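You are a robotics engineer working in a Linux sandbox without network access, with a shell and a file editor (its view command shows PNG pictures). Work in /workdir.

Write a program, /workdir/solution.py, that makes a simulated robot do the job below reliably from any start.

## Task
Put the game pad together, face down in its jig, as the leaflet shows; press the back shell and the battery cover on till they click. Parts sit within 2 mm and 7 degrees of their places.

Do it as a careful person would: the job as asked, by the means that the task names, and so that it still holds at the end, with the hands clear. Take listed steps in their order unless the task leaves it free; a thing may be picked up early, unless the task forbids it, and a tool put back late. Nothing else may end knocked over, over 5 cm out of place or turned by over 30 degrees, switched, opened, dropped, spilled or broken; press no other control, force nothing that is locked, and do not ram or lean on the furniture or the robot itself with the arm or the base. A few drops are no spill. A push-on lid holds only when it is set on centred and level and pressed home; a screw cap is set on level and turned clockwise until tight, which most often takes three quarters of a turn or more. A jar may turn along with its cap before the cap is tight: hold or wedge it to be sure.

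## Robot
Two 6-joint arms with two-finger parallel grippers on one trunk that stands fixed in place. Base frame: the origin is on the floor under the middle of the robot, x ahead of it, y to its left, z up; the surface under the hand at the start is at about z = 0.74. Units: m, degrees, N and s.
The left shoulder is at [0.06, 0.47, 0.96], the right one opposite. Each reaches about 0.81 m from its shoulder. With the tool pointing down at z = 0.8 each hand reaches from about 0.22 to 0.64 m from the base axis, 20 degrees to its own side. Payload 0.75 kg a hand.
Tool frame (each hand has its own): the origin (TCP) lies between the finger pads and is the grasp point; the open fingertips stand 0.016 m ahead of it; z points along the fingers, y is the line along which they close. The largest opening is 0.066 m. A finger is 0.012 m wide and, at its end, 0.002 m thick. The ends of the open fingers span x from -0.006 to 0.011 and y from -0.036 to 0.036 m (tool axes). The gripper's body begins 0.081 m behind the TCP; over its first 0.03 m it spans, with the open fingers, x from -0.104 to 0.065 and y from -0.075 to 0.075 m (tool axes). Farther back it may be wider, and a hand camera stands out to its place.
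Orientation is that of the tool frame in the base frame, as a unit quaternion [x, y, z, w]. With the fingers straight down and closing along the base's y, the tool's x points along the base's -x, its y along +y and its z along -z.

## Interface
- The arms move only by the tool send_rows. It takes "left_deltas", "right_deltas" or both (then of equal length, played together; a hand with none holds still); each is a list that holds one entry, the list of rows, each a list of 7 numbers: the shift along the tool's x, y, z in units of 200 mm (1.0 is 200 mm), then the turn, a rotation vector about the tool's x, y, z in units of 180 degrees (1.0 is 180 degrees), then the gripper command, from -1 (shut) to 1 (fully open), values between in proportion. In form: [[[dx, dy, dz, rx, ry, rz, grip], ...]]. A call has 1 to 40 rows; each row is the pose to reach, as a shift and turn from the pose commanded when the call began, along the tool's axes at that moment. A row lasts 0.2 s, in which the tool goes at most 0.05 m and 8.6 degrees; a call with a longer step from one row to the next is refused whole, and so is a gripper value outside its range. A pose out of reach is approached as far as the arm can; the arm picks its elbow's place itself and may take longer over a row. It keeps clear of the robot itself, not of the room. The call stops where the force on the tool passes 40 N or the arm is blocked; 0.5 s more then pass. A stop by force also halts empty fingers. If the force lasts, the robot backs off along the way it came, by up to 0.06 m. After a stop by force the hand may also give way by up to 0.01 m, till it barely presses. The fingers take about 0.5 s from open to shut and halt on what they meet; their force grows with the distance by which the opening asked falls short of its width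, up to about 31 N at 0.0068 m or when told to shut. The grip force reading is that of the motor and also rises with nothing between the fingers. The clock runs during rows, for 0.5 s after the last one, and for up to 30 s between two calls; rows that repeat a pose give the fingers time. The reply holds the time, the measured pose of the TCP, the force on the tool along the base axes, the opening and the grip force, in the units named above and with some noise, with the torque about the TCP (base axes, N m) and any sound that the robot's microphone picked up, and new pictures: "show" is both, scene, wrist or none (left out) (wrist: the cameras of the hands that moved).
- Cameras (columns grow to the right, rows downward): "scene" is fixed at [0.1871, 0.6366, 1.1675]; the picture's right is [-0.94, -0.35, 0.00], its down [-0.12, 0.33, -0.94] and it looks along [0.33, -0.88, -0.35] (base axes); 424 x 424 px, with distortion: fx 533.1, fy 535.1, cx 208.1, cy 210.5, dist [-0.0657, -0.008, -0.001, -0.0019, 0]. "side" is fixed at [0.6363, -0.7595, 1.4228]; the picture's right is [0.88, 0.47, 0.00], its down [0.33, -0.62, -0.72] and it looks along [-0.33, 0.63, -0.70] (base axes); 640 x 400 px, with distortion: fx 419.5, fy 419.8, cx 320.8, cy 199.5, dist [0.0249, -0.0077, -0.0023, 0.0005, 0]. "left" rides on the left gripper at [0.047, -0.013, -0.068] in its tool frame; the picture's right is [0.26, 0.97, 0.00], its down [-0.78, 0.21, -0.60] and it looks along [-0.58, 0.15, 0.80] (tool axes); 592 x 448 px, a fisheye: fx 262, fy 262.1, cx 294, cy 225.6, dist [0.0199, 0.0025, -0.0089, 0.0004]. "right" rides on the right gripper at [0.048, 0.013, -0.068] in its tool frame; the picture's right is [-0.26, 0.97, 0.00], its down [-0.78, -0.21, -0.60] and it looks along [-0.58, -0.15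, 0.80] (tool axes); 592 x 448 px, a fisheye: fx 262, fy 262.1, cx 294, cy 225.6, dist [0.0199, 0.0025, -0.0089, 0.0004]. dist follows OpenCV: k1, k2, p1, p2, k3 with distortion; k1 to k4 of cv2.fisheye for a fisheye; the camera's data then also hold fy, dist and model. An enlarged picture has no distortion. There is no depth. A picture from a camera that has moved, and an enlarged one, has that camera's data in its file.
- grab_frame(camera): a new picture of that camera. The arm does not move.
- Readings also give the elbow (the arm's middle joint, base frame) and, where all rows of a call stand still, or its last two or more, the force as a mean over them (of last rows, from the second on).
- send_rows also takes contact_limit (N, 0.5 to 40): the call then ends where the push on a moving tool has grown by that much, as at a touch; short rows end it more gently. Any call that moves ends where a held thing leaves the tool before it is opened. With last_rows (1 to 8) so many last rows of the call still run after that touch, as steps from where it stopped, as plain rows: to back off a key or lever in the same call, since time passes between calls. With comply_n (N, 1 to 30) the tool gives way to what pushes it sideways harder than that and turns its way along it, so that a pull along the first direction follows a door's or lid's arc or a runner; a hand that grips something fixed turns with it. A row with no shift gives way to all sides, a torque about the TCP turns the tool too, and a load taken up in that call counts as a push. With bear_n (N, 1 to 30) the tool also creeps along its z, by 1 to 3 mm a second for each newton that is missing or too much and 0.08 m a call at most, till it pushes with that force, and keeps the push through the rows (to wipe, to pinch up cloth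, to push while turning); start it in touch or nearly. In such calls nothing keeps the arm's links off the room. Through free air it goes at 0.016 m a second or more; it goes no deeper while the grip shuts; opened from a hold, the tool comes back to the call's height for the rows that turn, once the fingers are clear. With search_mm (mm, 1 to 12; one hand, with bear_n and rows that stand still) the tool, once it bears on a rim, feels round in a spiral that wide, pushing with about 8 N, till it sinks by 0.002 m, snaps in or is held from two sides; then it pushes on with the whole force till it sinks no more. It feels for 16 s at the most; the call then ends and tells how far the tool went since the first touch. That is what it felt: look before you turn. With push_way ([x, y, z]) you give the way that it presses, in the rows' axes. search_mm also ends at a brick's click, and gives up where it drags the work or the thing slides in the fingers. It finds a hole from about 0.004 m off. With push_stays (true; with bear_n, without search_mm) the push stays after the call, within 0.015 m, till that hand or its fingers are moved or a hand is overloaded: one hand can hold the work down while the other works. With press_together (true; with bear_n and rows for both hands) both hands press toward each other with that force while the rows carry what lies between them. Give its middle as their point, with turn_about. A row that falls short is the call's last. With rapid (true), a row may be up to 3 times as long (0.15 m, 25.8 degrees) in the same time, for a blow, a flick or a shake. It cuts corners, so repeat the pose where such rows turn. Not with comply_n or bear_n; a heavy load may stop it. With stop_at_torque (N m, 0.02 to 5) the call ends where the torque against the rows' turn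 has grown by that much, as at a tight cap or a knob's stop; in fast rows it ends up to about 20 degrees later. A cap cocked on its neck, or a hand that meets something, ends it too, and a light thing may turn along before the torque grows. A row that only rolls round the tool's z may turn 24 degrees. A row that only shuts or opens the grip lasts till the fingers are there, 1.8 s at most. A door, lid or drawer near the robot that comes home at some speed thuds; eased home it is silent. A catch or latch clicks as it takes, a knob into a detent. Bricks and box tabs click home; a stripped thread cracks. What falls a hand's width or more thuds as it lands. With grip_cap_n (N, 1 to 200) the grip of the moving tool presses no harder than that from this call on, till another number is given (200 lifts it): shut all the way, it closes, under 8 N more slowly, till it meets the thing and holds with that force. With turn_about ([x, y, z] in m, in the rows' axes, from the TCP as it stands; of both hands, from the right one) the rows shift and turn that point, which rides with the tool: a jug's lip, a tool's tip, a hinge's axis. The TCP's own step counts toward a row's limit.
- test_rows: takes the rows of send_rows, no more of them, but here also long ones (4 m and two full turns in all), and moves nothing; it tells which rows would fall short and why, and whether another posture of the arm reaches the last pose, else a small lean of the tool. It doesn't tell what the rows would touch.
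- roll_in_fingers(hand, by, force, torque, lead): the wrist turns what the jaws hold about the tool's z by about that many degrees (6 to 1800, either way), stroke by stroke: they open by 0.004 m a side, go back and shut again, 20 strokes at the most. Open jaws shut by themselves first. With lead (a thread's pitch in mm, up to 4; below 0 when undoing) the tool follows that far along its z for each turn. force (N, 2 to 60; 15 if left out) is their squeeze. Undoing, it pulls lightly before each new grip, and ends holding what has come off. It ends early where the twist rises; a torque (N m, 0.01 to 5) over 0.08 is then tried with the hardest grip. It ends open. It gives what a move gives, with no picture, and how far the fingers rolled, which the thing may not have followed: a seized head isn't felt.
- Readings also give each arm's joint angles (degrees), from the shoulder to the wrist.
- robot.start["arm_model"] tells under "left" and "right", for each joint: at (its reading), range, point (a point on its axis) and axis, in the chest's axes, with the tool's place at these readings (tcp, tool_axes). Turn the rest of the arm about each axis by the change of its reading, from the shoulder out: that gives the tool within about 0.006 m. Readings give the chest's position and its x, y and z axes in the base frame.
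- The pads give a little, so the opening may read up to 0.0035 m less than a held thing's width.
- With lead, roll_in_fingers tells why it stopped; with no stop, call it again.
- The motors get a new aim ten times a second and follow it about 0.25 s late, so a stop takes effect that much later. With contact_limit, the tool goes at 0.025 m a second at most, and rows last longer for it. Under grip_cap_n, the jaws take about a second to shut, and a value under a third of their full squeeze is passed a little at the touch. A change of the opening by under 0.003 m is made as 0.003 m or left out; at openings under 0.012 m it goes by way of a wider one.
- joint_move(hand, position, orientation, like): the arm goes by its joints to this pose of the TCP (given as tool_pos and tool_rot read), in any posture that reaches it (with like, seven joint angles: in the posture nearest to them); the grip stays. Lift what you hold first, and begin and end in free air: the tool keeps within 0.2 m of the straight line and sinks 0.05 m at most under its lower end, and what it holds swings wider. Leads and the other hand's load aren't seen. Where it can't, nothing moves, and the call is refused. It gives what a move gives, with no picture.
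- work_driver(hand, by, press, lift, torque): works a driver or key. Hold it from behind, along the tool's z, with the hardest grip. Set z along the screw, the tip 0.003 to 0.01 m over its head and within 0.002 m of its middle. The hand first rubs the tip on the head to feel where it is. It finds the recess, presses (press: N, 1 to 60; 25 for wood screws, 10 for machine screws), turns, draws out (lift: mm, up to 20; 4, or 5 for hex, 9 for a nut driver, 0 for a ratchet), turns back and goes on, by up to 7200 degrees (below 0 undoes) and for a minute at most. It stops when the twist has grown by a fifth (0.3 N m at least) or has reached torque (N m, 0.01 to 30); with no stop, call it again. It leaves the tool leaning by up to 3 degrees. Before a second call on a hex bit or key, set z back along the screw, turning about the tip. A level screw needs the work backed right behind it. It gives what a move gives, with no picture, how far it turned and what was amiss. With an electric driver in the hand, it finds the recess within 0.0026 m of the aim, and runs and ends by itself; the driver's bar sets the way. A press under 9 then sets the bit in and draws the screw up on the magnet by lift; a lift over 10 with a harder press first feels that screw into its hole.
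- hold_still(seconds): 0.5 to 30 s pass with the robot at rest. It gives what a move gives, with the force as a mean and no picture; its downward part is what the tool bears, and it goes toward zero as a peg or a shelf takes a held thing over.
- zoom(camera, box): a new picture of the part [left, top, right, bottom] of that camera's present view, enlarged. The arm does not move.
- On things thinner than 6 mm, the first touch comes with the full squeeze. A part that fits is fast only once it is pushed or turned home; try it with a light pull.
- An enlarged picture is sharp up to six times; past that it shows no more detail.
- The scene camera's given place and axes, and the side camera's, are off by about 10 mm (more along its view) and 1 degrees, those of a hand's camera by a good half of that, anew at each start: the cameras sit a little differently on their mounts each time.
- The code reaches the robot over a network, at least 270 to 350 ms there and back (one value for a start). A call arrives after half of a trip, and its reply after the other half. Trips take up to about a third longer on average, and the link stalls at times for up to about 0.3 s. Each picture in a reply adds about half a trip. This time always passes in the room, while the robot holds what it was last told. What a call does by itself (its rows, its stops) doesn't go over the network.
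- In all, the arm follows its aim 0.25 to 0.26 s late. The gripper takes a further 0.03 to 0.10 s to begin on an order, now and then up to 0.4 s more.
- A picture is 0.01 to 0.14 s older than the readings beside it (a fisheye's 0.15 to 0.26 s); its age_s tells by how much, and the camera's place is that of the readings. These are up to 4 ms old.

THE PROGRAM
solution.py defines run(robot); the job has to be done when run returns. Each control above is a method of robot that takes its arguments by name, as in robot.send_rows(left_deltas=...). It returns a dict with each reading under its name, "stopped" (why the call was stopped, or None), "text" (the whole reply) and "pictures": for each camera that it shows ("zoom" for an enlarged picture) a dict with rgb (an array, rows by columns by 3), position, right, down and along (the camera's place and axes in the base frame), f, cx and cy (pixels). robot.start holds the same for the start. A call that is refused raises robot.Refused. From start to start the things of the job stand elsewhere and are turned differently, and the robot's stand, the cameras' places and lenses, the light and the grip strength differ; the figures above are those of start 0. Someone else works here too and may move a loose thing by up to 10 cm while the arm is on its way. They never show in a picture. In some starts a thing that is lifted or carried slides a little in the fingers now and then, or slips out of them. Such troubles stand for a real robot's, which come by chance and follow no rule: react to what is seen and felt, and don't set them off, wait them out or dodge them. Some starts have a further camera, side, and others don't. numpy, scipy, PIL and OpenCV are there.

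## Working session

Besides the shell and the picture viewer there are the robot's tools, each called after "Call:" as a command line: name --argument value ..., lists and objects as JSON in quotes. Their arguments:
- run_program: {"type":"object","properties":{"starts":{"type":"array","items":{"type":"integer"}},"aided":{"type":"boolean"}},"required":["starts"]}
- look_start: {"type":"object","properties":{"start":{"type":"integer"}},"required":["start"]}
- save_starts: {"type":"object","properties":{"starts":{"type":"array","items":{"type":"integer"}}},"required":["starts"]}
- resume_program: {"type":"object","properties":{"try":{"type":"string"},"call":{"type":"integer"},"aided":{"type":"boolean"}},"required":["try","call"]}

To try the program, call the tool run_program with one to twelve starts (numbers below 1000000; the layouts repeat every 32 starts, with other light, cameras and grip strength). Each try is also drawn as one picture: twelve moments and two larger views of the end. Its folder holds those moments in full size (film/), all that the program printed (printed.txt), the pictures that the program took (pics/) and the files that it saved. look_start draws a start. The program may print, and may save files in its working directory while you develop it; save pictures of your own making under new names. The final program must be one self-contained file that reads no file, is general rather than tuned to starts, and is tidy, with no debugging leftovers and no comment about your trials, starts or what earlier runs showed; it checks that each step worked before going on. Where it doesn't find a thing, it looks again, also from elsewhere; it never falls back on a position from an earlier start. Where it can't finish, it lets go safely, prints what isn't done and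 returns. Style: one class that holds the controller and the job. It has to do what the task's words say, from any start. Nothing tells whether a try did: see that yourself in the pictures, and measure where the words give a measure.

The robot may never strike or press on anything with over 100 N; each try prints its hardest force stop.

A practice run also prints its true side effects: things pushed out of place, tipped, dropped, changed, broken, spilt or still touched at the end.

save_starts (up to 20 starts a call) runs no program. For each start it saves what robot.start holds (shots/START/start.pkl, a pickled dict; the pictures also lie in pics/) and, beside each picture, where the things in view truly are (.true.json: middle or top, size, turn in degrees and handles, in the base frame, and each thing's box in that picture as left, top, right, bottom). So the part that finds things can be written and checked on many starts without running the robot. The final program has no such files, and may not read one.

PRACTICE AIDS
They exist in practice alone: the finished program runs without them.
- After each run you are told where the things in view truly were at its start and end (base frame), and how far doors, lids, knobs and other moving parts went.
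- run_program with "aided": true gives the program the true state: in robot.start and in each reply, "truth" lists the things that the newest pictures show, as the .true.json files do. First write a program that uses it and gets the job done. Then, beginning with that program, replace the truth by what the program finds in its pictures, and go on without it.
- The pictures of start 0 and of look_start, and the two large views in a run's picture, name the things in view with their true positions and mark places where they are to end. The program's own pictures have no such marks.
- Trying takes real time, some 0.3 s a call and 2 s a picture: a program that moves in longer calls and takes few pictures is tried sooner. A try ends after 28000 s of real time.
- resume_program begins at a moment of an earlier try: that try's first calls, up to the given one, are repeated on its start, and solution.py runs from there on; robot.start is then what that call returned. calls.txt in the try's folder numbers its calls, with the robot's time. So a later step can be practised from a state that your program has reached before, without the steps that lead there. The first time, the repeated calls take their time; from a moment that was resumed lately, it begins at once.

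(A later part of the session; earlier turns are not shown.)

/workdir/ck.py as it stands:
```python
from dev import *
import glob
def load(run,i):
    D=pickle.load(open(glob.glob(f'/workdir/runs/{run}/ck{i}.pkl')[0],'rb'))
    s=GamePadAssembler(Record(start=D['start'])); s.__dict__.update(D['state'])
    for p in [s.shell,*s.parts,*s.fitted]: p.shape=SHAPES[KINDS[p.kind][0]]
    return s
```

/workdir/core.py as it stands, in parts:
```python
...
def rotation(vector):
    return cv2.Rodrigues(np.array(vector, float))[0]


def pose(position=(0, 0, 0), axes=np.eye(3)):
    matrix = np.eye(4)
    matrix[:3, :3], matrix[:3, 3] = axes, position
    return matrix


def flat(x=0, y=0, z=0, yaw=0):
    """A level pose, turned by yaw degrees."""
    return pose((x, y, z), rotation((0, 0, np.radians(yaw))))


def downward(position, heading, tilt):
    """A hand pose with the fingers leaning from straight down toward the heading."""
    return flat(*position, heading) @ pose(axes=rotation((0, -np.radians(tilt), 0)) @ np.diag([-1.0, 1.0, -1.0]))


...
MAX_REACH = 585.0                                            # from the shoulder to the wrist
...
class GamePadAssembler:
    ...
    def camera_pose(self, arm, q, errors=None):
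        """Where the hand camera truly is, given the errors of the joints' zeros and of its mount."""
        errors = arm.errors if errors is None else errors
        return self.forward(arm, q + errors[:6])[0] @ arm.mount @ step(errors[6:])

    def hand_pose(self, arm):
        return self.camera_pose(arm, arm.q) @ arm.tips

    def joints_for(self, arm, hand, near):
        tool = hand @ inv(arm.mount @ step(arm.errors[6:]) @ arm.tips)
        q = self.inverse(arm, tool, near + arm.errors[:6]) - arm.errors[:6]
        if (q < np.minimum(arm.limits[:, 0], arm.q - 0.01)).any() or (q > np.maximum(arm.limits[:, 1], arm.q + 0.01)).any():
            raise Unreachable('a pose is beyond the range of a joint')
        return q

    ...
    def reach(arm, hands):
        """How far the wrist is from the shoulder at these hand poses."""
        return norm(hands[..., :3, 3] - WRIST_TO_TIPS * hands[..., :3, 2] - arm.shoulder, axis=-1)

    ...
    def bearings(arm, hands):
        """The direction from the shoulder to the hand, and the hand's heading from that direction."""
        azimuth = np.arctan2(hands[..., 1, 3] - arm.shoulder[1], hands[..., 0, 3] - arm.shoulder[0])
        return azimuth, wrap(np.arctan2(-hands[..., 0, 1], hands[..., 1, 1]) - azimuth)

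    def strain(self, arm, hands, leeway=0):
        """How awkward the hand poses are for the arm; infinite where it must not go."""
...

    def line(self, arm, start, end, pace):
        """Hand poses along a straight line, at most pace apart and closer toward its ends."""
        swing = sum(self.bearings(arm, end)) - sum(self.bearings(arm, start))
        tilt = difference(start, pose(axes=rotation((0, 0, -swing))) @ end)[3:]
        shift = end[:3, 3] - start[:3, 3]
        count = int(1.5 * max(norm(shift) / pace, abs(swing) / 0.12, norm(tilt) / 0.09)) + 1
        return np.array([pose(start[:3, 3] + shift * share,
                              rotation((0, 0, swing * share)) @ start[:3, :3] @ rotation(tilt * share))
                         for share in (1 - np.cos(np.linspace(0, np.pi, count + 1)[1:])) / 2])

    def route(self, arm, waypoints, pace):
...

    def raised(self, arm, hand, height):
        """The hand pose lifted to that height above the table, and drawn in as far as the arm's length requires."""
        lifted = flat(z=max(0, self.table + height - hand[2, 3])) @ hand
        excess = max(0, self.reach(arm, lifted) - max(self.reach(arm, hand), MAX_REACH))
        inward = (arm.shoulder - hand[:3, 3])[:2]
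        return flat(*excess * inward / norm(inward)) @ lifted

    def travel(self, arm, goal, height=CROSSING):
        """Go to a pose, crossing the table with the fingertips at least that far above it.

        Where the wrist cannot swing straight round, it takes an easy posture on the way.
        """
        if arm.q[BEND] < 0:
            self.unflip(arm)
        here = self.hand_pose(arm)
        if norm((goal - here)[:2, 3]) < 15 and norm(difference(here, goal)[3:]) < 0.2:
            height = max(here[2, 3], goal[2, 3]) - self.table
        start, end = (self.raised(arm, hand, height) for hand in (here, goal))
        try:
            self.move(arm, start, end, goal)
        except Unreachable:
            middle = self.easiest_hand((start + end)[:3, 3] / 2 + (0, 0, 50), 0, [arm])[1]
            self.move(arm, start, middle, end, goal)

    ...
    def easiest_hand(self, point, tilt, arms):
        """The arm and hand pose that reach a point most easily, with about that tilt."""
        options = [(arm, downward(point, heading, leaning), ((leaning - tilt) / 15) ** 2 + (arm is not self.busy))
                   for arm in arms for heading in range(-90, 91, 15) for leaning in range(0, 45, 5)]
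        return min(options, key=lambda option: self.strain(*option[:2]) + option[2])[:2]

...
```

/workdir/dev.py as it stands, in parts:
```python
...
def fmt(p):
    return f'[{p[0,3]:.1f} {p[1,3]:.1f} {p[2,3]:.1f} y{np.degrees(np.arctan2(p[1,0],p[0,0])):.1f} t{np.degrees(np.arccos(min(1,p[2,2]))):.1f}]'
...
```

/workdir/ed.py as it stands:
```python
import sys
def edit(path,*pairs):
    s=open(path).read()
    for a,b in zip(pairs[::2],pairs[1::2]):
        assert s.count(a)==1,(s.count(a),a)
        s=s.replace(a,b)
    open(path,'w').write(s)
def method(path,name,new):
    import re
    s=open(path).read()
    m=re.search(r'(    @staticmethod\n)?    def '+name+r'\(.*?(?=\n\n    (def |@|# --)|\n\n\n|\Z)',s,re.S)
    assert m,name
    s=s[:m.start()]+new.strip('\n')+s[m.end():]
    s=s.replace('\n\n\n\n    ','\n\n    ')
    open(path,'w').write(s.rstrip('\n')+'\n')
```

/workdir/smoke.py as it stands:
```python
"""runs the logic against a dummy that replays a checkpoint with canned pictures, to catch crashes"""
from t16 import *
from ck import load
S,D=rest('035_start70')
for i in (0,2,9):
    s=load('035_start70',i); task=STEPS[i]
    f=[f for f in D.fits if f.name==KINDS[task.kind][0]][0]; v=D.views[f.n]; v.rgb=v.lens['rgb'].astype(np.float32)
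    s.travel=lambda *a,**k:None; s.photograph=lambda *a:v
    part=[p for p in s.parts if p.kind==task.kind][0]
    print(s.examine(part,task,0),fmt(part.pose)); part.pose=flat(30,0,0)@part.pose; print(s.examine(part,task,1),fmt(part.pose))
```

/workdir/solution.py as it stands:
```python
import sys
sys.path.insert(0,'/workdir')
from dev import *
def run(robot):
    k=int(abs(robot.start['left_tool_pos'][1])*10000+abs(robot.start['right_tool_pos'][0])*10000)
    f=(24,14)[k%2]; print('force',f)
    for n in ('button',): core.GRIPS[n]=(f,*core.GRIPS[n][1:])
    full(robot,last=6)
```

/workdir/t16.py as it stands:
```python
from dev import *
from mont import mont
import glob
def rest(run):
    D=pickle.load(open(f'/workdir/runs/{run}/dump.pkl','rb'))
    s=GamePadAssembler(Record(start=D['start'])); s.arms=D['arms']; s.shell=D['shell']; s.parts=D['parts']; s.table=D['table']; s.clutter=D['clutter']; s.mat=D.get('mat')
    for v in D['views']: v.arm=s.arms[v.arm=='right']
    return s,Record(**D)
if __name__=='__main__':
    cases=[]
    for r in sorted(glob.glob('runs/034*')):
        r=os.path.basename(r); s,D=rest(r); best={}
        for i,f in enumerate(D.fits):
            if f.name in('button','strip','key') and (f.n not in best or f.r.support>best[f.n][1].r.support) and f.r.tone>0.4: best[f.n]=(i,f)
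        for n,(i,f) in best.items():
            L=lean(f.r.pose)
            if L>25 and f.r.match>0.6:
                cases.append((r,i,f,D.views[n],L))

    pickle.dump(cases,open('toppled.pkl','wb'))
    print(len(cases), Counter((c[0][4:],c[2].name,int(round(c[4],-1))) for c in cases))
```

```bash
cd /workdir; cat > t53.py <<'E'
from ck import *
import traceback
s=load('055_start257',3)
a=s.busy
h=s.hand_pose(a); print(np.degrees(s.bearings(a,h)))
def follow(arm,path,touching):
    print('follow',arm.name,len(path)); return dict(stopped=None)
s.follow=follow
s.photograph=lambda *a: None
part=[p for p in s.parts if p.kind=='orange button'][0]
plan=s.plan(part,STEPS[3]); hand=part.pose@plan.grip.approach
for goal in [flat(z=38)@hand, s.easiest_hand((*h[:2,3],s.table+130),5,[a])[1]]:
  for height in (70,130):
    print('goal',fmt(goal),s.reach(a,goal),np.degrees(s.bearings(a,goal)),s.strain(a,goal))
    start,end=(s.raised(a,x,height) for x in (h,goal))
    middle = s.easiest_hand((start + end)[:3, 3] / 2 + (0, 0, 50), 0, [a])[1]
    print(' start',fmt(start),s.reach(a,start),'end',fmt(end),s.reach(a,end),'middle',fmt(middle),s.reach(a,middle),s.strain(a,middle))
    for W in ([start,end,goal],[start,middle,end,goal]):
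        path=[a.q]
        try:
            for k,(st,en) in enumerate(zip([h,*W],W)):
                for x in s.line(a,st,en,35):
                    path.append(s.joints_for(a,x,path[-1]))
            print('  ok')
        except Unreachable as e: print('  leg',k,e,fmt(x),s.reach(a,x),np.degrees(path[-1]))
E
python t53.py 2>&1 | tail -40
```

```text
[  33.51 -138.06]
goal [680.8 -298.3 787.9 y-165.0 t150.0] 536.1041689573518 [15.46 -0.46] 0.6483933564962435
 start [570.9 -131.8 811.0 y77.3 t158.2] 546.7131121169419 end [680.8 -298.3 811.0 y-165.0 t150.0] 537.2406143427464 middle [625.8 -215.1 861.0 y-150.0 t155.0] 538.3875264611648 0.8504125647064472
  leg 1 a pose is out of reach [610.1 -191.2 811.0 y118.7 t175.7] 608.9174544547449 [26.99 68.72 19.41  2.73 86.26 91.18]
  leg 1 a pose is out of reach [589.9 -160.6 828.3 y122.7 t173.8] 608.3401155395788 [29.18 66.86 20.46  4.58 87.14 89.67]
goal [680.8 -298.3 787.9 y-165.0 t150.0] 536.1041689573518 [15.46 -0.46] 0.6483933564962435
 start [570.9 -131.8 871.0 y77.3 t158.2] 555.575090258464 end [680.8 -298.3 871.0 y-165.0 t150.0] 544.7768198822146 middle [625.8 -215.1 921.0 y-150.0 t150.0] 533.9526509152358 0.4918509102124329
  leg 1 a pose is out of reach [598.3 -173.4 871.0 y106.3 t170.8] 607.5651901100522 [ 27.51  58.72  28.38   6.62  84.24 103.55]
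  leg 1 a pose is out of reach [584.6 -152.6 883.5 y110.0 t170.8] 609.4931623220872 [ 29.34  59.7   24.46   6.58  87.54 102.25]
goal [570.9 -131.8 871.0 y-150.0 t155.0] 532.1351705960498 [33.51 -3.51] 0.37007579430451365
 start [570.9 -131.8 811.0 y77.3 t158.2] 546.7131121169419 end [570.9 -131.8 871.0 y-150.0 t155.0] 532.1351705960498 middle [570.9 -131.8 891.0 y-150.0 t155.0] 536.5016137010107 0.6826780176598956
  leg 1 a pose is out of reach [570.9 -131.8 831.7 y122.7 t173.8] 606.7617084351468 [32.01 64.85 23.9   4.4  85.36 92.29]
  leg 1 a pose is out of reach [570.9 -131.8 838.6 y122.7 t173.8] 607.7838341477943 [32.01 65.03 22.42  4.39 86.66 92.46]
goal [570.9 -131.8 871.0 y-150.0 t155.0] 532.1351705960498 [33.51 -3.51] 0.37007579430451365
 start [570.9 -131.8 871.0 y77.3 t158.2] 555.575090258464 end [570.9 -131.8 871.0 y-150.0 t155.0] 532.1351705960498 middle [570.9 -131.8 921.0 y-150.0 t150.0] 525.9082176184337 0.08918746938336271
  leg 1 a pose is out of reach [570.9 -131.8 871.0 y116.2 t171.7] 609.5712241431517 [31.44 62.25 21.24  6.04 89.23 98.65]
  leg 1 a pose is out of reach [570.9 -131.8 883.5 y110.0 t170.8] 607.8760997540976 [ 31.34  58.51  26.79   6.36  86.09 104.03]
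```

```bash
cd /workdir; cat > t54.py <<'E'
from ck import *
import sys
s=load('055_start257',3)
rng=np.random.default_rng(int(sys.argv[1]))
low=[]
def follow(arm,path,touching):
    H=np.array([s.camera_pose(arm,q)@arm.tips for q in path[::3]]); low.append(H[:,0,3].min()); arm.q=path[-1]; return dict(stopped=None)
s.follow=follow
def rand(a):
    while True:
        h=downward((rng.uniform(270,700),rng.uniform(-430,400),s.table+rng.uniform(5,60)),rng.uniform(-180,180),rng.uniform(-40,55))
        if np.isfinite(s.strain(a,h,LEEWAY)): return h
N=int(sys.argv[2]); bad=0; stuck=0; ok=0
for a in s.arms:
    q0=np.radians([29*a.side,-9,122,0,64,29*a.side]); a.q=q0 if a.side>0 else s.arms[0].__dict__['q0']*(-1,1,1,-1,1,-1); a.q0=a.q
    for i in range(N):
        g=rand(a); here=s.hand_pose(a)
        try: s.travel(a,g); ok+=1
        except Unreachable as e:
            q=a.q; bad+=1; st=''
            try: s.travel(a, s.easiest_hand((*here[:2,3],s.table+130),5,[a])[1],130)
            except Unreachable: stuck+=1; st='STUCK'; a.q=a.q0
            if bad<12 or st: print(a.name,st,e,fmt(here),int(s.reach(a,here)),np.degrees(s.bearings(a,here)[1]).round(),'->',fmt(g),int(s.reach(a,g)),np.degrees(s.bearings(a,g)[1]).round())
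print(ok,bad,stuck,min(low))
E
time python t54.py 1 250 2>&1 | tail -30
```

```text
left STUCK a pose is beyond the range of a joint [617.8 256.2 783.6 y-104.5 t149.0] 594 97.0 -> [372.6 126.0 791.4 y93.9 t169.8] 497 -38.0
left STUCK a pose is out of reach [603.4 182.6 800.0 y20.4 t144.8] 540 -132.0 -> [565.0 258.6 786.2 y-161.3 t175.7] 561 41.0
right  a pose is out of reach [629.7 -109.8 790.6 y-170.4 t138.2] 543 -23.0 -> [661.2 -296.7 770.1 y-20.4 t168.0] 590 143.0
497 3 2 270.1620159066721
real	0m19.226s
user	0m19.229s
sys	0m0.112s
```

```bash
cd /workdir; cp core.py old/core_055.py; cat > e8.py <<'E'
from ed import *
edit('core.py','''    def line(self, arm, start, end, pace):
        """Hand poses along a straight line, at most pace apart and closer toward its ends."""
''','''    def drawn_in(self, arm, hand, *others):
        """The hand pose, drawn toward the shoulder if it lies beyond the usual reach and that of the other poses."""
        excess = max(0, self.reach(arm, hand) - max(MAX_REACH, *self.reach(arm, np.array(others))))
        inward = (arm.shoulder - hand[:3, 3])[:2]
        return flat(*excess * inward / norm(inward)) @ hand

    def line(self, arm, start, end, pace):
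        """Hand poses along a straight line, at most pace apart and closer toward its ends."""
''','''        return np.array([pose(start[:3, 3] + shift * share,
                              rotation((0, 0, swing * share)) @ start[:3, :3] @ rotation(tilt * share))
                         for share in (1 - np.cos(np.linspace(0, np.pi, count + 1)[1:])) / 2])
''','''        hands = [pose(start[:3, 3] + shift * share, rotation((0, 0, swing * share)) @ start[:3, :3] @ rotation(tilt * share))
                 for share in (1 - np.cos(np.linspace(0, np.pi, count + 1)[1:])) / 2]
        return np.array([self.drawn_in(arm, hand, start, end) for hand in hands])
''','''    def raised(self, arm, hand, height):
        """The hand pose lifted to that height above the table, and drawn in as far as the arm's length requires."""
        lifted = flat(z=max(0, self.table + height - hand[2, 3])) @ hand
        excess = max(0, self.reach(arm, lifted) - max(self.reach(arm, hand), MAX_REACH))
        inward = (arm.shoulder - hand[:3, 3])[:2]
        return flat(*excess * inward / norm(inward)) @ lifted

''','','''        start, end = (self.raised(arm, hand, height) for hand in (here, goal))
''','''        start, end = (self.drawn_in(arm, flat(z=max(0, self.table + height - hand[2, 3])) @ hand, hand) for hand in (here, goal))
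''')
E
python e8.py; grep -n "raised(" *.py | grep -v "^t[0-9]"; time python t54.py 2 1500 2>&1 | tail -30
```

```text
e8.py:18:''','''    def raised(self, arm, hand, height):
e8.py:25:''','','''        start, end = (self.raised(arm, hand, height) for hand in (here, goal))
right  a pose is beyond the range of a joint [489.4 -184.6 800.6 y-84.1 t150.3] 476 62.0 -> [282.9 -426.9 755.7 y-105.5 t128.1] 226 64.0
2999 1 0 270.1350280559937
real	1m33.351s
user	1m33.451s
sys	0m0.070s
```

```bash
cd /workdir; python t54.py 1 250 2>&1 | tail -5; python t54.py 3 1200 | tail; python t53.py 2>&1 | grep -v raised | tail -3; sed -i 's/s.raised(a,x,height)/s.drawn_in(a,flat(z=max(0,s.table+height-x[2,3]))@x,x)/' t53.py;  python t53.py 2>&1 | grep -E "ok|leg"
```

```text
500 0 0 270.1620159066717
2400 0 0 270.20884046115805
    ^^^^^^^^^
  File "/workdir/t53.py", line 15, in <genexpr>
               ^^^^^^^^
  ok
  ok
  ok
  ok
  ok
  ok
  ok
  ok
```

```bash
cd /workdir; sed -n '/===== 1 /,/===== 2 /p' runs/055_start258/log.txt | grep -E "PLAN|HELD|PICK|INSERT|SET_GRIP|LAY|PROBE|TEXT|EXAM" | cut -c1-170 | head -50
```

```text
 210.8 PLAN start strip [599.2 82.4 740.1 y68.2 t0.0] left c18.5 w32 l6 tilt35 off [-0. -3.] spare [350.0 -80.0 740.1 y0.0 t0.0]
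 223.7 EXAMINE True [600.3 85.2 740.4 y66.6 t0.2]
 223.7 PLAN start strip [600.3 85.2 740.4 y66.6 t0.2] left c18.2 w32 l6 tilt35 off [-0. -3.] spare [350.0 -80.0 740.1 y0.0 t0.0]
 238.1 PROBE 4 [-1.02  0.3  -2.19] [-0.08  1.09  0.17] 
 239.9 PROBE 4 [ 1.98 -0.18  1.78] [-0.31  0.27 -0.07] 
 241.7 PROBE 4 [0.86 0.19 1.78] [-0.38  0.75 -0.13] 
 243.6 PROBE 4 [ 1.13 -0.3   1.98] [-0.3  0.6  0.1] 
 245.5 PROBE 4 [-0.07 -0.53  1.18] [-0.11  0.86  0.11] 
 247.4 SET_GRIP 0 -> 31.099999999999998 20.0
 249.7 HELD True 31.1 chg [-0.75 -0.03 -0.91 -0.62 -0.22  0.84] [-128.2 126.0 16.4 y155.5 t1.3]
 249.7 PICK_UP True
 257.5 HELD True 31.1 chg [ 0.04  0.01  0.08 -0.15  0.11 -0.09] [33.8 -125.3 9.2 y89.5 t0.4]
 265.0 LAY_DOWN
 265.0 PLAN start strip [350.0 -80.0 740.1 y0.0 t0.0] right c4.5 w32 l6 tilt25 off [0. 5.] 
 277.8 EXAMINE False [350.0 -80.0 740.1 y0.0 t0.0]
 284.9 PLAN start strip [332.8 -26.5 740.1 y-29.7 t0.0] right c4.5 w32 l6 tilt25 off [0. 5.] 
 288.9 EXAMINE True [329.8 -29.1 743.4 y-29.9 t76.2]
 288.9 PLAN start strip [329.8 -29.1 743.4 y-29.9 t76.2] left c4.3 w32 lNone tilt36 off [0. 0.] spare [290.0 180.0 740.3 y30.2 t3.8]
 312.2 SET_GRIP 0 -> 31.099999999999998 22.2
 314.6 HELD True 31.1 chg [-1.2   0.07  0.72 -0.17  4.46  0.19] [-14.3 -145.1 17.4 y58.9 t71.4]
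 314.6 PICK_UP True
 324.0 HELD True 31.1 chg [-0.15 -0.09  0.52  0.37  0.38  0.09] [-226.5 -183.7 7.7 y120.1 t4.2]
 331.2 LAY_DOWN
 331.2 PLAN start strip [290.0 180.0 740.3 y30.2 t3.8] left c13.5 w32 l6 tilt10 off [-0. -1.] spare [290.0 0.0 740.1 y0.0 t0.0]
 336.6 EXAMINE True [291.6 179.2 740.0 y-150.0 t0.3]
 336.6 PLAN start strip [291.6 179.2 740.0 y-150.0 t0.3] left c13.6 w32 l6 tilt5 off [0. 1.] spare [290.0 0.0 740.1 y180.0 t0.0]
 346.2 SET_GRIP 0 -> 31.099999999999998 22.1
 348.5 HELD True 31.1 chg [ 0.08  0.3  -1.95 -3.67 -0.04  0.38] [-224.9 -179.8 16.5 y-60.6 t4.2]
 348.5 PICK_UP True
 353.8 HELD True 31.1 chg [ 0.07  0.   -0.18 -0.22 -0.02 -0.14] [-46.8 -186.8 7.6 y-90.3 t0.3]
 361.6 LAY_DOWN
 361.6 PLAN start strip [290.0 0.0 740.1 y180.0 t0.0] right c4.4 w32 l6 tilt25 off [-0. -5.] 
 374.6 EXAMINE True [289.6 -0.1 739.9 y-180.0 t0.1]
 374.6 PLAN start strip [289.6 -0.1 739.9 y-180.0 t0.1] right c4.4 w32 l6 tilt25 off [-0. -5.] 
 382.6 SET_GRIP 0 -> 31.099999999999998 19.5
 384.8 HELD True 31.1 chg [-0.41 -0.13 -1.42  2.58  0.06 -1.74] [-45.4 -184.8 18.2 y-90.1 t3.0]
 384.8 PICK_UP True
 393.8 HELD True 31.1 chg [ 0.06 -0.06  0.18  0.29  0.14  0.18] [1.6 -6.2 22.8 y179.6 t0.5]
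 401.2 PROBE 4 [0.3  0.16 2.43] [0.14 0.4  0.11] 
 403.1 HELD True 31.1 chg [-0.09  0.    0.16  0.42 -0.13  0.2 ] [0.3 -5.8 21.7 y179.5 t0.3]
 418.4 PROBE 4 [ 0.77 -0.31 -0.05] [ 0.47  0.32 -0.33] stir2.5 [0.39 0.21]
 418.4 HELD True 31.1 chg [ 0.08 -0.05 -0.28  0.19 -0.08  0.07] [0.2 -5.3 13.4 y180.0 t0.7]
 418.4 INSERT True
```

```bash
cd /workdir; python smoke.py | tail -3; cp plain.py solution.py; cat solution.py; df -h /workdir | tail -1
```

```text
False [320.4 -107.7 740.1 y-44.4 t0.2]
True [489.6 -282.7 739.5 y-28.3 t0.0]
False [519.6 -282.7 739.5 y-28.3 t0.0]
import sys
sys.path.insert(0,'/workdir')
from dev import *
def run(robot):
    full(robot)
/dev/vda        252G   31G   51G  38% /
```

Call:
run_program --starts '[257,289,290,293,295,298,300,304,305,307,308,309]'

```text
start 257: the program ran to its end; ended at 971 s after 391 calls; force stops 0; side effects: none; picture: runs/056_start257/film.png
truly, at the start (base frame, m): orange pad button middle [0.426, -0.303, 0.746], turned 79.0 degrees; cream pad button middle [0.382, -0.089, 0.746], turned 119.0 degrees; cream pad button middle [0.407, -0.209, 0.746], turned -23.0 degrees; orange pad button middle [0.683, -0.296, 0.746], turned 16.0 degrees; direction key middle [0.467, 0.002, 0.746], turned -24.0 degrees; start key strip middle [0.579, -0.268, 0.745], turned -152.0 degrees; contact rubber middle [0.532, 0.175, 0.756], turned -83.0 degrees; contact rubber middle [0.541, 0.099, 0.756], turned -83.0 degrees; pad circuit board middle [0.597, 0.144, 0.758], turned -83.0 degrees; battery pack middle [0.487, -0.076, 0.744], turned 93.0 degrees; back shell middle [0.485, -0.207, 0.749], turned 90.0 degrees; battery cover middle [0.587, -0.357, 0.746], turned -32.0 degrees; polish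 bottle middle [0.4, -0.482, 0.776], turned -95.0 degrees; alcohol bottle middle [0.475, -0.482, 0.783], turned -80.0 degrees; swab tube middle [0.555, -0.481, 0.783], turned -85.0 degrees; front shell middle [0.575, -0.1, 0.759], turned -90.0 degrees
truly, at the end (base frame, m): orange pad button middle [0.575, -0.13, 0.753], turned 125.0 degrees; cream pad button middle [0.587, -0.142, 0.753], turned 101.0 degrees; cream pad button middle [0.575, -0.154, 0.753], turned -12.0 degrees; orange pad button middle [0.563, -0.142, 0.753], turned 74.0 degrees; direction key middle [0.575, -0.058, 0.753], turned 1.0 degrees; start key strip middle [0.569, -0.1, 0.753], turned -89.0 degrees; contact rubber middle [0.575, -0.142, 0.761], turned -90.0 degrees; contact rubber middle [0.575, -0.058, 0.761], turned -180.0 degrees; pad circuit board middle [0.575, -0.1, 0.766], turned -90.0 degrees; battery pack middle [0.575, -0.1, 0.778], turned 90.0 degrees; back shell middle [0.575, -0.1, 0.768], turned 90.0 degrees; battery cover middle [0.575, -0.1, 0.779], turned 90.0 degrees; polish bottle middle [0.4, -0.482, 0.776], turned -95.0 degrees; yellow lead middle [0.472, 0.381, 0.743]; alcohol bottle middle [0.475, -0.482, 0.783], turned -80.0 degrees; swab tube middle [0.555, -0.481, 0.783], turned -85.0 degrees
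done 961.9

start 289: the program ran to its end; ended at 1093 s after 441 calls; force stops 0; side effects: none; picture: runs/056_start289/film.png
truly, at the start (base frame, m): orange pad button middle [0.426, -0.303, 0.746], turned 79.0 degrees; cream pad button middle [0.382, -0.089, 0.746], turned 119.0 degrees; cream pad button middle [0.407, -0.209, 0.746], turned -23.0 degrees; orange pad button middle [0.683, -0.296, 0.746], turned 16.0 degrees; direction key middle [0.467, 0.002, 0.746], turned -24.0 degrees; start key strip middle [0.579, -0.268, 0.745], turned -152.0 degrees; contact rubber middle [0.532, 0.175, 0.756], turned -83.0 degrees; contact rubber middle [0.541, 0.099, 0.756], turned -83.0 degrees; pad circuit board middle [0.597, 0.144, 0.758], turned -83.0 degrees; battery pack middle [0.487, -0.076, 0.744], turned 93.0 degrees; back shell middle [0.485, -0.207, 0.749], turned 90.0 degrees; battery cover middle [0.587, -0.357, 0.746], turned -32.0 degrees; alcohol bottle middle [0.475, -0.482, 0.783], turned -80.0 degrees; polish bottle middle [0.4, -0.482, 0.776], turned -95.0 degrees; swab tube middle [0.555, -0.481, 0.783], turned -85.0 degrees; contact spray can middle [0.635, -0.48, 0.792], turned -105.0 degrees
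truly, at the end (base frame, m): orange pad button middle [0.575, -0.13, 0.753], turned 123.0 degrees; cream pad button middle [0.575, -0.154, 0.753], turned 101.0 degrees; cream pad button middle [0.587, -0.142, 0.753], turned 32.0 degrees; orange pad button middle [0.563, -0.142, 0.753], turned 76.0 degrees; direction key middle [0.575, -0.058, 0.753], turned 0.0 degrees; start key strip middle [0.569, -0.1, 0.753], turned -91.0 degrees; contact rubber middle [0.575, -0.142, 0.761], turned 90.0 degrees; contact rubber middle [0.575, -0.058, 0.761], turned -180.0 degrees; pad circuit board middle [0.575, -0.1, 0.766], turned -90.0 degrees; battery pack middle [0.575, -0.1, 0.778], turned 90.0 degrees; back shell middle [0.575, -0.1, 0.768], turned 90.0 degrees; battery cover middle [0.575, -0.1, 0.779], turned 90.0 degrees; polish bottle middle [0.4, -0.482, 0.776], turned -95.0 degrees; yellow lead middle [0.472, 0.381, 0.743]; alcohol bottle middle [0.475, -0.482, 0.783], turned -80.0 degrees; swab tube middle [0.555, -0.481, 0.783], turned -85.0 degrees
done 1084.1

start 290: the program ran to its end; ended at 924 s after 386 calls; force stops 0; side effects: none; picture: runs/056_start290/film.png
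truly, at the start (base frame, m): orange pad button middle [0.359, -0.017, 0.746], turned 171.0 degrees; cream pad button middle [0.395, 0.028, 0.746], turned -18.0 degrees; cream pad button middle [0.289, -0.125, 0.746], turned -164.0 degrees; orange pad button middle [0.397, -0.112, 0.746], turned 178.0 degrees; direction key middle [0.342, -0.08, 0.746], turned 138.0 degrees; start key strip middle [0.602, 0.076, 0.745], turned -114.0 degrees; contact rubber middle [0.468, 0.215, 0.756], turned -84.0 degrees; contact rubber middle [0.477, 0.139, 0.756], turned -84.0 degrees; pad circuit board middle [0.533, 0.184, 0.758], turned -84.0 degrees; battery pack middle [0.363, 0.123, 0.744], turned 73.0 degrees; back shell middle [0.402, -0.248, 0.749], turned 169.0 degrees; battery cover middle [0.587, -0.324, 0.746], turned -16.0 degrees; ribbed rest middle [0.503, 0.18, 0.747], turned -84.0 degrees; yellow plug middle [0.484, 0.397, 0.746], turned -90.0 degrees; yellow lead middle [0.372, 0.431, 0.743]; front shell middle [0.475, -0.05, 0.759], turned -90.0 degrees
truly, at the end (base frame, m): orange pad button middle [0.463, -0.092, 0.753], turned -175.0 degrees; cream pad button middle [0.475, -0.104, 0.753], turned -3.0 degrees; cream pad button middle [0.487, -0.092, 0.753], turned -174.0 degrees; orange pad button middle [0.475, -0.08, 0.753], turned 149.0 degrees; direction key middle [0.475, -0.008, 0.753], turned 90.0 degrees; start key strip middle [0.469, -0.05, 0.753], turned 90.0 degrees; contact rubber middle [0.475, -0.092, 0.761], turned -90.0 degrees; contact rubber middle [0.475, -0.008, 0.761], turned -180.0 degrees; pad circuit board middle [0.475, -0.05, 0.766], turned -90.0 degrees; battery pack middle [0.475, -0.05, 0.778], turned 90.0 degrees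; back shell middle [0.475, -0.05, 0.768], turned -90.0 degrees; battery cover middle [0.475, -0.05, 0.779], turned 90.0 degrees; polish bottle middle [0.3, -0.432, 0.776], turned -95.0 degrees; alcohol bottle middle [0.375, -0.432, 0.783], turned -80.0 degrees; yellow lead middle [0.372, 0.431, 0.743]; swab tube middle [0.455, -0.431, 0.783], turned -85.0 degrees
done 914.8

start 293: the program ran to its end; ended at 829 s after 353 calls; force stops 0; side effects: none; picture: runs/056_start293/film.png
truly, at the start (base frame, m): orange pad button middle [0.436, 0.048, 0.746], turned -137.0 degrees; cream pad button middle [0.292, -0.162, 0.746], turned -65.0 degrees; cream pad button middle [0.424, -0.38, 0.746], turned 78.0 degrees; orange pad button middle [0.533, -0.123, 0.746], turned -171.0 degrees; direction key middle [0.359, -0.156, 0.746], turned -31.0 degrees; start key strip middle [0.596, -0.129, 0.745], turned -70.0 degrees; contact rubber middle [0.509, 0.171, 0.756], turned -91.0 degrees; contact rubber middle [0.508, 0.095, 0.756], turned -91.0 degrees; pad circuit board middle [0.569, 0.133, 0.758], turned -91.0 degrees; battery pack middle [0.352, -0.002, 0.744], turned 8.0 degrees; back shell middle [0.574, -0.334, 0.749], turned 106.0 degrees; battery cover middle [0.476, -0.279, 0.746], turned -4.0 degrees; front shell middle [0.475, -0.1, 0.759], turned -90.0 degrees; yellow plug middle [0.484, 0.347, 0.746], turned -90.0 degrees; yellow lead middle [0.372, 0.381, 0.743]; ribbed rest middle [0.539, 0.133, 0.747], turned -91.0 degrees
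truly, at the end (base frame, m): orange pad button middle [0.475, -0.13, 0.753], turned 165.0 degrees; cream pad button middle [0.487, -0.142, 0.753], turned -168.0 degrees; cream pad button middle [0.475, -0.154, 0.753], turned 150.0 degrees; orange pad button middle [0.463, -0.142, 0.753], turned -121.0 degrees; direction key middle [0.475, -0.058, 0.753], turned -1.0 degrees; start key strip middle [0.469, -0.1, 0.753], turned -89.0 degrees; contact rubber middle [0.475, -0.142, 0.761], turned -90.0 degrees; contact rubber middle [0.475, -0.058, 0.761], turned -180.0 degrees; pad circuit board middle [0.475, -0.1, 0.766], turned -90.0 degrees; battery pack middle [0.475, -0.1, 0.778], turned -90.0 degrees; back shell middle [0.475, -0.1, 0.768], turned -90.0 degrees; battery cover middle [0.475, -0.1, 0.779], turned 90.0 degrees; yellow lead middle [0.372, 0.381, 0.743]; polish bottle middle [0.3, -0.482, 0.776], turned -95.0 degrees; alcohol bottle middle [0.375, -0.482, 0.783], turned -80.0 degrees; yellow plug middle [0.484, 0.347, 0.746], turned -90.0 degrees
done 821.1

start 295: the program ran to its end; ended at 881 s after 354 calls; force stops 0; side effects: none; picture: runs/056_start295/film.png
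truly, at the start (base frame, m): orange pad button middle [0.505, 0.112, 0.746], turned 178.0 degrees; cream pad button middle [0.333, -0.236, 0.746], turned 41.0 degrees; cream pad button middle [0.391, -0.04, 0.746], turned -168.0 degrees; orange pad button middle [0.603, -0.141, 0.746], turned -92.0 degrees; direction key middle [0.398, 0.035, 0.746], turned -11.0 degrees; start key strip middle [0.334, -0.078, 0.745], turned 116.0 degrees; contact rubber middle [0.371, 0.192, 0.756], turned -92.0 degrees; contact rubber middle [0.368, 0.116, 0.756], turned -92.0 degrees; pad circuit board middle [0.43, 0.152, 0.758], turned -92.0 degrees; battery pack middle [0.57, -0.021, 0.744], turned 65.0 degrees; back shell middle [0.403, -0.306, 0.749], turned -13.0 degrees; battery cover middle [0.527, -0.188, 0.746], turned 88.0 degrees; front shell middle [0.475, -0.05, 0.759], turned -90.0 degrees; ribbed rest middle [0.4, 0.153, 0.747], turned -92.0 degrees; yellow plug middle [0.484, 0.397, 0.746], turned -90.0 degrees; yellow lead middle [0.372, 0.431, 0.743]
truly, at the end (base frame, m): orange pad button middle [0.475, -0.08, 0.753], turned 129.0 degrees; cream pad button middle [0.487, -0.092, 0.753], turned 20.0 degrees; cream pad button middle [0.475, -0.104, 0.753], turned -141.0 degrees; orange pad button middle [0.463, -0.092, 0.753], turned -33.0 degrees; direction key middle [0.475, -0.008, 0.753], turned -1.0 degrees; start key strip middle [0.469, -0.05, 0.753], turned 90.0 degrees; contact rubber middle [0.475, -0.092, 0.761], turned -90.0 degrees; contact rubber middle [0.475, -0.008, 0.761], turned 180.0 degrees; pad circuit board middle [0.474, -0.05, 0.766], turned -90.0 degrees; battery pack middle [0.475, -0.05, 0.778], turned 90.0 degrees; back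 shell middle [0.475, -0.05, 0.768], turned 90.0 degrees; battery cover middle [0.475, -0.05, 0.779], turned 90.0 degrees; polish bottle middle [0.3, -0.432, 0.776], turned -95.0 degrees; alcohol bottle middle [0.375, -0.432, 0.783], turned -80.0 degrees; yellow lead middle [0.372, 0.431, 0.743]; swab tube middle [0.455, -0.431, 0.783], turned -85.0 degrees
done 871.8

start 298: the program ran to its end; ended at 854 s after 350 calls; force stops 0; side effects: none; picture: runs/056_start298/film.png
truly, at the start (base frame, m): orange pad button middle [0.333, -0.306, 0.746], turned -36.0 degrees; cream pad button middle [0.605, -0.249, 0.746], turned -89.0 degrees; cream pad button middle [0.391, -0.373, 0.746], turned -147.0 degrees; orange pad button middle [0.387, -0.091, 0.746], turned 171.0 degrees; direction key middle [0.378, -0.046, 0.746], turned -174.0 degrees; start key strip middle [0.388, -0.289, 0.745], turned 98.0 degrees; contact rubber middle [0.514, 0.162, 0.756], turned -88.0 degrees; contact rubber middle [0.516, 0.086, 0.756], turned -88.0 degrees; pad circuit board middle [0.576, 0.126, 0.758], turned -88.0 degrees; battery pack middle [0.305, 0.054, 0.744], turned -28.0 degrees; back shell middle [0.505, -0.269, 0.749], turned -174.0 degrees; battery cover middle [0.381, 0.07, 0.746], turned -35.0 degrees; front shell middle [0.475, -0.1, 0.759], turned -90.0 degrees; alcohol bottle middle [0.375, -0.482, 0.783], turned -80.0 degrees; swab tube middle [0.455, -0.481, 0.783], turned -85.0 degrees; polish bottle middle [0.3, -0.482, 0.776], turned -95.0 degrees
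truly, at the end (base frame, m): orange pad button middle [0.463, -0.142, 0.753], turned -5.0 degrees; cream pad button middle [0.475, -0.154, 0.753], turned -30.0 degrees; cream pad button middle [0.487, -0.142, 0.753], turned 168.0 degrees; orange pad button middle [0.476, -0.13, 0.753], turned 136.0 degrees; direction key middle [0.475, -0.057, 0.753], turned 180.0 degrees; start key strip middle [0.469, -0.1, 0.753], turned 90.0 degrees; contact rubber middle [0.475, -0.057, 0.761], turned -180.0 degrees; contact rubber middle [0.475, -0.141, 0.761], turned -90.0 degrees; pad circuit board middle [0.475, -0.1, 0.766], turned -90.0 degrees; battery pack middle [0.475, -0.1, 0.778], turned -90.0 degrees; back shell middle [0.475, -0.1, 0.768], turned -90.0 degrees; battery cover middle [0.475, -0.1, 0.779], turned -90.0 degrees; yellow lead middle [0.372, 0.381, 0.743]; polish bottle middle [0.3, -0.482, 0.776], turned -95.0 degrees; alcohol bottle middle [0.375, -0.482, 0.783], turned -80.0 degrees; yellow plug middle [0.484, 0.347, 0.746], turned -90.0 degrees
done 845.3

start 300: the program ran to its end; ended at 810 s after 335 calls; force stops 0; side effects: none; picture: runs/056_start300/film.png
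truly, at the start (base frame, m): orange pad button middle [0.405, -0.068, 0.746], turned 121.0 degrees; cream pad button middle [0.37, -0.052, 0.746], turned -11.0 degrees; cream pad button middle [0.33, -0.337, 0.746], turned -109.0 degrees; orange pad button middle [0.594, -0.033, 0.746], turned -127.0 degrees; direction key middle [0.332, -0.124, 0.746], turned 66.0 degrees; start key strip middle [0.556, -0.095, 0.745], turned -60.0 degrees; contact rubber middle [0.394, 0.187, 0.756], turned -122.0 degrees; contact rubber middle [0.354, 0.122, 0.756], turned -122.0 degrees; pad circuit board middle [0.426, 0.122, 0.758], turned -122.0 degrees; battery pack middle [0.372, -0.272, 0.744], turned -11.0 degrees; back shell middle [0.53, -0.337, 0.749], turned -54.0 degrees; battery cover middle [0.3, -0.254, 0.746], turned 63.0 degrees; ribbed rest middle [0.4, 0.138, 0.747], turned -122.0 degrees; front shell middle [0.475, -0.1, 0.759], turned -90.0 degrees; yellow lead middle [0.372, 0.381, 0.743]; yellow plug middle [0.484, 0.347, 0.746], turned -90.0 degrees
truly, at the end (base frame, m): orange pad button middle [0.475, -0.13, 0.753], turned 91.0 degrees; cream pad button middle [0.475, -0.154, 0.753], turned -59.0 degrees; cream pad button middle [0.487, -0.142, 0.753], turned 142.0 degrees; orange pad button middle [0.463, -0.142, 0.753], turned -72.0 degrees; direction key middle [0.475, -0.058, 0.753], turned 90.0 degrees; start key strip middle [0.469, -0.1, 0.753], turned -88.0 degrees; contact rubber middle [0.475, -0.142, 0.761], turned -90.0 degrees; contact rubber middle [0.475, -0.058, 0.761], turned 180.0 degrees; pad circuit board middle [0.475, -0.1, 0.766], turned -90.0 degrees; battery pack middle [0.475, -0.1, 0.778], turned -90.0 degrees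; back shell middle [0.475, -0.1, 0.768], turned 90.0 degrees; battery cover middle [0.475, -0.1, 0.779], turned 90.0 degrees; yellow lead middle [0.372, 0.381, 0.743]; polish bottle middle [0.3, -0.482, 0.776], turned -95.0 degrees; alcohol bottle middle [0.375, -0.482, 0.783], turned -80.0 degrees; swab tube middle [0.455, -0.481, 0.783], turned -85.0 degrees
done 801.6

start 304: the program ran to its end; ended at 969 s after 392 calls; force stops 0; side effects: none; picture: runs/056_start304/film.png
truly, at the start (base frame, m): orange pad button middle [0.404, -0.115, 0.746], turned 150.0 degrees; cream pad button middle [0.401, -0.319, 0.746], turned -113.0 degrees; cream pad button middle [0.457, -0.123, 0.746], turned 173.0 degrees; orange pad button middle [0.641, -0.308, 0.746], turned -73.0 degrees; direction key middle [0.374, 0.063, 0.746], turned 73.0 degrees; start key strip middle [0.636, 0.088, 0.745], turned 120.0 degrees; contact rubber middle [0.502, 0.223, 0.756], turned -97.0 degrees; contact rubber middle [0.492, 0.148, 0.756], turned -97.0 degrees; pad circuit board middle [0.557, 0.178, 0.758], turned -97.0 degrees; battery pack middle [0.44, 0.026, 0.744], turned 58.0 degrees; back shell middle [0.521, -0.271, 0.749], turned 178.0 degrees; battery cover middle [0.381, -0.238, 0.746], turned 28.0 degrees; front shell middle [0.525, -0.05, 0.759], turned -90.0 degrees; ribbed rest middle [0.528, 0.182, 0.747], turned -97.0 degrees; polish bottle middle [0.35, -0.432, 0.776], turned -95.0 degrees
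truly, at the end (base frame, m): orange pad button middle [0.525, -0.08, 0.753], turned 163.0 degrees; cream pad button middle [0.537, -0.092, 0.753], turned 2.0 degrees; cream pad button middle [0.525, -0.104, 0.753], turned -155.0 degrees; orange pad button middle [0.513, -0.092, 0.753], turned 5.0 degrees; direction key middle [0.525, -0.008, 0.753], turned 90.0 degrees; start key strip middle [0.519, -0.05, 0.753], turned 92.0 degrees; contact rubber middle [0.525, -0.092, 0.761], turned -90.0 degrees; contact rubber middle [0.525, -0.008, 0.761], turned 0.0 degrees; pad circuit board middle [0.525, -0.05, 0.766], turned -90.0 degrees; battery pack middle [0.525, -0.05, 0.778], turned 90.0 degrees; back shell middle [0.525, -0.05, 0.768], turned -90.0 degrees; battery cover middle [0.525, -0.05, 0.779], turned -90.0 degrees; polish bottle middle [0.35, -0.432, 0.776], turned -95.0 degrees; alcohol bottle middle [0.425, -0.432, 0.783], turned -80.0 degrees; yellow lead middle [0.422, 0.431, 0.743]; swab tube middle [0.505, -0.431, 0.783], turned -85.0 degrees
done 960.0

start 305: the program ran to its end; ended at 947 s after 379 calls; force stops 0; side effects: none; picture: runs/056_start305/film.png
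truly, at the start (base frame, m): orange pad button middle [0.394, -0.102, 0.746], turned 15.0 degrees; cream pad button middle [0.32, -0.33, 0.746], turned 176.0 degrees; cream pad button middle [0.305, 0.008, 0.746], turned 162.0 degrees; orange pad button middle [0.445, -0.2, 0.746], turned -72.0 degrees; direction key middle [0.452, 0.312, 0.746], turned 111.0 degrees; start key strip middle [0.383, 0.179, 0.745], turned 40.0 degrees; contact rubber middle [0.51, 0.166, 0.756], turned -98.0 degrees; contact rubber middle [0.5, 0.09, 0.756], turned -98.0 degrees; pad circuit board middle [0.566, 0.12, 0.758], turned -98.0 degrees; battery pack middle [0.442, -0.329, 0.744], turned -38.0 degrees; back shell middle [0.54, -0.26, 0.749], turned -85.0 degrees; battery cover middle [0.336, -0.196, 0.746], turned 178.0 degrees; swab tube middle [0.455, -0.431, 0.783], turned -85.0 degrees; alcohol bottle middle [0.375, -0.432, 0.783], turned -80.0 degrees; contact spray can middle [0.535, -0.43, 0.792], turned -105.0 degrees; polish bottle middle [0.3, -0.432, 0.776], turned -95.0 degrees
truly, at the end (base frame, m): orange pad button middle [0.475, -0.08, 0.753], turned -16.0 degrees; cream pad button middle [0.487, -0.092, 0.753], turned -48.0 degrees; cream pad button middle [0.475, -0.104, 0.753], turned 177.0 degrees; orange pad button middle [0.463, -0.092, 0.753], turned -28.0 degrees; direction key middle [0.475, -0.008, 0.753], turned 0.0 degrees; start key strip middle [0.469, -0.05, 0.753], turned -90.0 degrees; contact rubber middle [0.475, -0.092, 0.761], turned -90.0 degrees; contact rubber middle [0.475, -0.008, 0.761], turned -180.0 degrees; pad circuit board middle [0.475, -0.05, 0.766], turned -90.0 degrees; battery pack middle [0.475, -0.05, 0.778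], turned 90.0 degrees; back shell middle [0.475, -0.05, 0.768], turned -90.0 degrees; battery cover middle [0.475, -0.05, 0.779], turned -90.0 degrees; polish bottle middle [0.3, -0.432, 0.776], turned -95.0 degrees; alcohol bottle middle [0.375, -0.432, 0.783], turned -80.0 degrees; yellow lead middle [0.372, 0.431, 0.743]; swab tube middle [0.455, -0.431, 0.783], turned -85.0 degrees
done 937.7

start 307: the program ran to its end; ended at 943 s after 373 calls; force stops 0; side effects: none; picture: runs/056_start307/film.png
truly, at the start (base frame, m): orange pad button middle [0.559, 0.118, 0.746], turned 163.0 degrees; cream pad button middle [0.399, 0.009, 0.746], turned -118.0 degrees; cream pad button middle [0.511, -0.199, 0.746], turned -47.0 degrees; orange pad button middle [0.433, -0.126, 0.746], turned 105.0 degrees; direction key middle [0.344, 0.037, 0.746], turned -16.0 degrees; start key strip middle [0.356, 0.259, 0.745], turned 177.0 degrees; contact rubber middle [0.426, 0.311, 0.756], turned -83.0 degrees; contact rubber middle [0.435, 0.235, 0.756], turned -83.0 degrees; pad circuit board middle [0.491, 0.281, 0.758], turned -83.0 degrees; battery pack middle [0.31, -0.217, 0.744], turned -51.0 degrees; back shell middle [0.578, -0.116, 0.749], turned 95.0 degrees; battery cover middle [0.329, 0.136, 0.746], turned 64.0 degrees; front shell middle [0.475, 0.05, 0.759], turned -90.0 degrees; alcohol bottle middle [0.375, -0.332, 0.783], turned -80.0 degrees; polish bottle middle [0.3, -0.332, 0.776], turned -95.0 degrees; swab tube middle [0.455, -0.331, 0.783], turned -85.0 degrees
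truly, at the end (base frame, m): orange pad button middle [0.463, 0.008, 0.753], turned 129.0 degrees; cream pad button middle [0.487, 0.008, 0.753], turned -127.0 degrees; cream pad button middle [0.474, -0.004, 0.753], turned 14.0 degrees; orange pad button middle [0.475, 0.021, 0.753], turned 171.0 degrees; direction key middle [0.475, 0.092, 0.753], turned -90.0 degrees; start key strip middle [0.469, 0.05, 0.753], turned -90.0 degrees; contact rubber middle [0.475, 0.092, 0.761], turned -180.0 degrees; contact rubber middle [0.475, 0.009, 0.761], turned -90.0 degrees; pad circuit board middle [0.475, 0.05, 0.766], turned -90.0 degrees; battery pack middle [0.475, 0.05, 0.778], turned -90.0 degrees; back shell middle [0.475, 0.05, 0.768], turned 90.0 degrees; battery cover middle [0.475, 0.05, 0.779], turned 90.0 degrees; polish bottle middle [0.3, -0.332, 0.776], turned -95.0 degrees; alcohol bottle middle [0.375, -0.332, 0.783], turned -80.0 degrees; swab tube middle [0.455, -0.331, 0.783], turned -85.0 degrees; ribbed rest middle [0.461, 0.277, 0.747], turned -83.0 degrees
done 934.5

start 308: the program ran to its end; ended at 973 s after 400 calls; force stops 0; side effects: none; picture: runs/056_start308/film.png
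truly, at the start (base frame, m): orange pad button middle [0.57, -0.248, 0.746], turned 61.0 degrees; cream pad button middle [0.394, -0.191, 0.746], turned -117.0 degrees; cream pad button middle [0.4, -0.064, 0.746], turned -55.0 degrees; orange pad button middle [0.459, -0.258, 0.746], turned 16.0 degrees; direction key middle [0.437, 0.125, 0.746], turned -152.0 degrees; start key strip middle [0.342, -0.033, 0.745], turned 71.0 degrees; contact rubber middle [0.533, 0.188, 0.756], turned -78.0 degrees; contact rubber middle [0.548, 0.114, 0.756], turned -78.0 degrees; pad circuit board middle [0.6, 0.163, 0.758], turned -78.0 degrees; battery pack middle [0.404, -0.121, 0.744], turned 7.0 degrees; back shell middle [0.526, -0.341, 0.749], turned -166.0 degrees; battery cover middle [0.613, -0.187, 0.746], turned -18.0 degrees; alcohol bottle middle [0.425, -0.482, 0.783], turned -80.0 degrees; polish bottle middle [0.35, -0.482, 0.776], turned -95.0 degrees; front shell middle [0.525, -0.1, 0.759], turned -90.0 degrees; swab tube middle [0.505, -0.481, 0.783], turned -85.0 degrees
truly, at the end (base frame, m): orange pad button middle [0.513, -0.142, 0.753], turned 74.0 degrees; cream pad button middle [0.537, -0.142, 0.753], turned -115.0 degrees; cream pad button middle [0.525, -0.154, 0.753], turned -26.0 degrees; orange pad button middle [0.525, -0.13, 0.753], turned 0.0 degrees; direction key middle [0.525, -0.058, 0.753], turned -180.0 degrees; start key strip middle [0.519, -0.1, 0.753], turned 89.0 degrees; contact rubber middle [0.525, -0.142, 0.761], turned -90.0 degrees; contact rubber middle [0.525, -0.058, 0.761], turned 0.0 degrees; pad circuit board middle [0.525, -0.1, 0.766], turned -90.0 degrees; battery pack middle [0.525, -0.1, 0.778], turned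 -90.0 degrees; back shell middle [0.525, -0.1, 0.768], turned -90.0 degrees; battery cover middle [0.525, -0.1, 0.779], turned -90.0 degrees; yellow lead middle [0.422, 0.381, 0.743]; polish bottle middle [0.35, -0.482, 0.776], turned -95.0 degrees; alcohol bottle middle [0.425, -0.482, 0.783], turned -80.0 degrees; swab tube middle [0.505, -0.481, 0.783], turned -85.0 degrees
done 964.3

start 309: the program ran to its end; ended at 927 s after 380 calls; force stops 0; side effects: none; picture: runs/056_start309/film.png
truly, at the start (base frame, m): orange pad button middle [0.323, -0.335, 0.746], turned -100.0 degrees; cream pad button middle [0.318, -0.132, 0.746], turned -75.0 degrees; cream pad button middle [0.589, -0.068, 0.746], turned 164.0 degrees; orange pad button middle [0.304, -0.089, 0.746], turned 93.0 degrees; direction key middle [0.369, 0.072, 0.746], turned 91.0 degrees; start key strip middle [0.379, -0.091, 0.745], turned -78.0 degrees; contact rubber middle [0.505, 0.099, 0.756], turned -94.0 degrees; contact rubber middle [0.499, 0.023, 0.756], turned -94.0 degrees; pad circuit board middle [0.563, 0.056, 0.758], turned -94.0 degrees; battery pack middle [0.39, -0.293, 0.744], turned -137.0 degrees; back shell middle [0.438, -0.407, 0.749], turned -165.0 degrees; battery cover middle [0.307, -0.014, 0.746], turned -97.0 degrees; alcohol bottle middle [0.375, -0.532, 0.783], turned -80.0 degrees; swab tube middle [0.455, -0.531, 0.783], turned -85.0 degrees; polish bottle middle [0.3, -0.532, 0.776], turned -95.0 degrees; contact spray can middle [0.535, -0.53, 0.792], turned -105.0 degrees
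truly, at the end (base frame, m): orange pad button middle [0.463, -0.192, 0.753], turned -100.0 degrees; cream pad button middle [0.487, -0.192, 0.753], turned -165.0 degrees; cream pad button middle [0.475, -0.204, 0.753], turned -106.0 degrees; orange pad button middle [0.475, -0.18, 0.753], turned 45.0 degrees; direction key middle [0.475, -0.108, 0.753], turned 90.0 degrees; start key strip middle [0.469, -0.15, 0.753], turned -90.0 degrees; contact rubber middle [0.475, -0.108, 0.761], turned -180.0 degrees; contact rubber middle [0.476, -0.192, 0.761], turned -90.0 degrees; pad circuit board middle [0.475, -0.15, 0.766], turned -90.0 degrees; battery pack middle [0.475, -0.15, 0.778], turned -90.0 degrees; back shell middle [0.475, -0.15, 0.768], turned -90.0 degrees; battery cover middle [0.475, -0.15, 0.779], turned -90.0 degrees; yellow lead middle [0.372, 0.331, 0.743]; polish bottle middle [0.3, -0.532, 0.776], turned -95.0 degrees; alcohol bottle middle [0.375, -0.532, 0.783], turned -80.0 degrees; swab tube middle [0.455, -0.531, 0.783], turned -85.0 degrees
done 919.2
```

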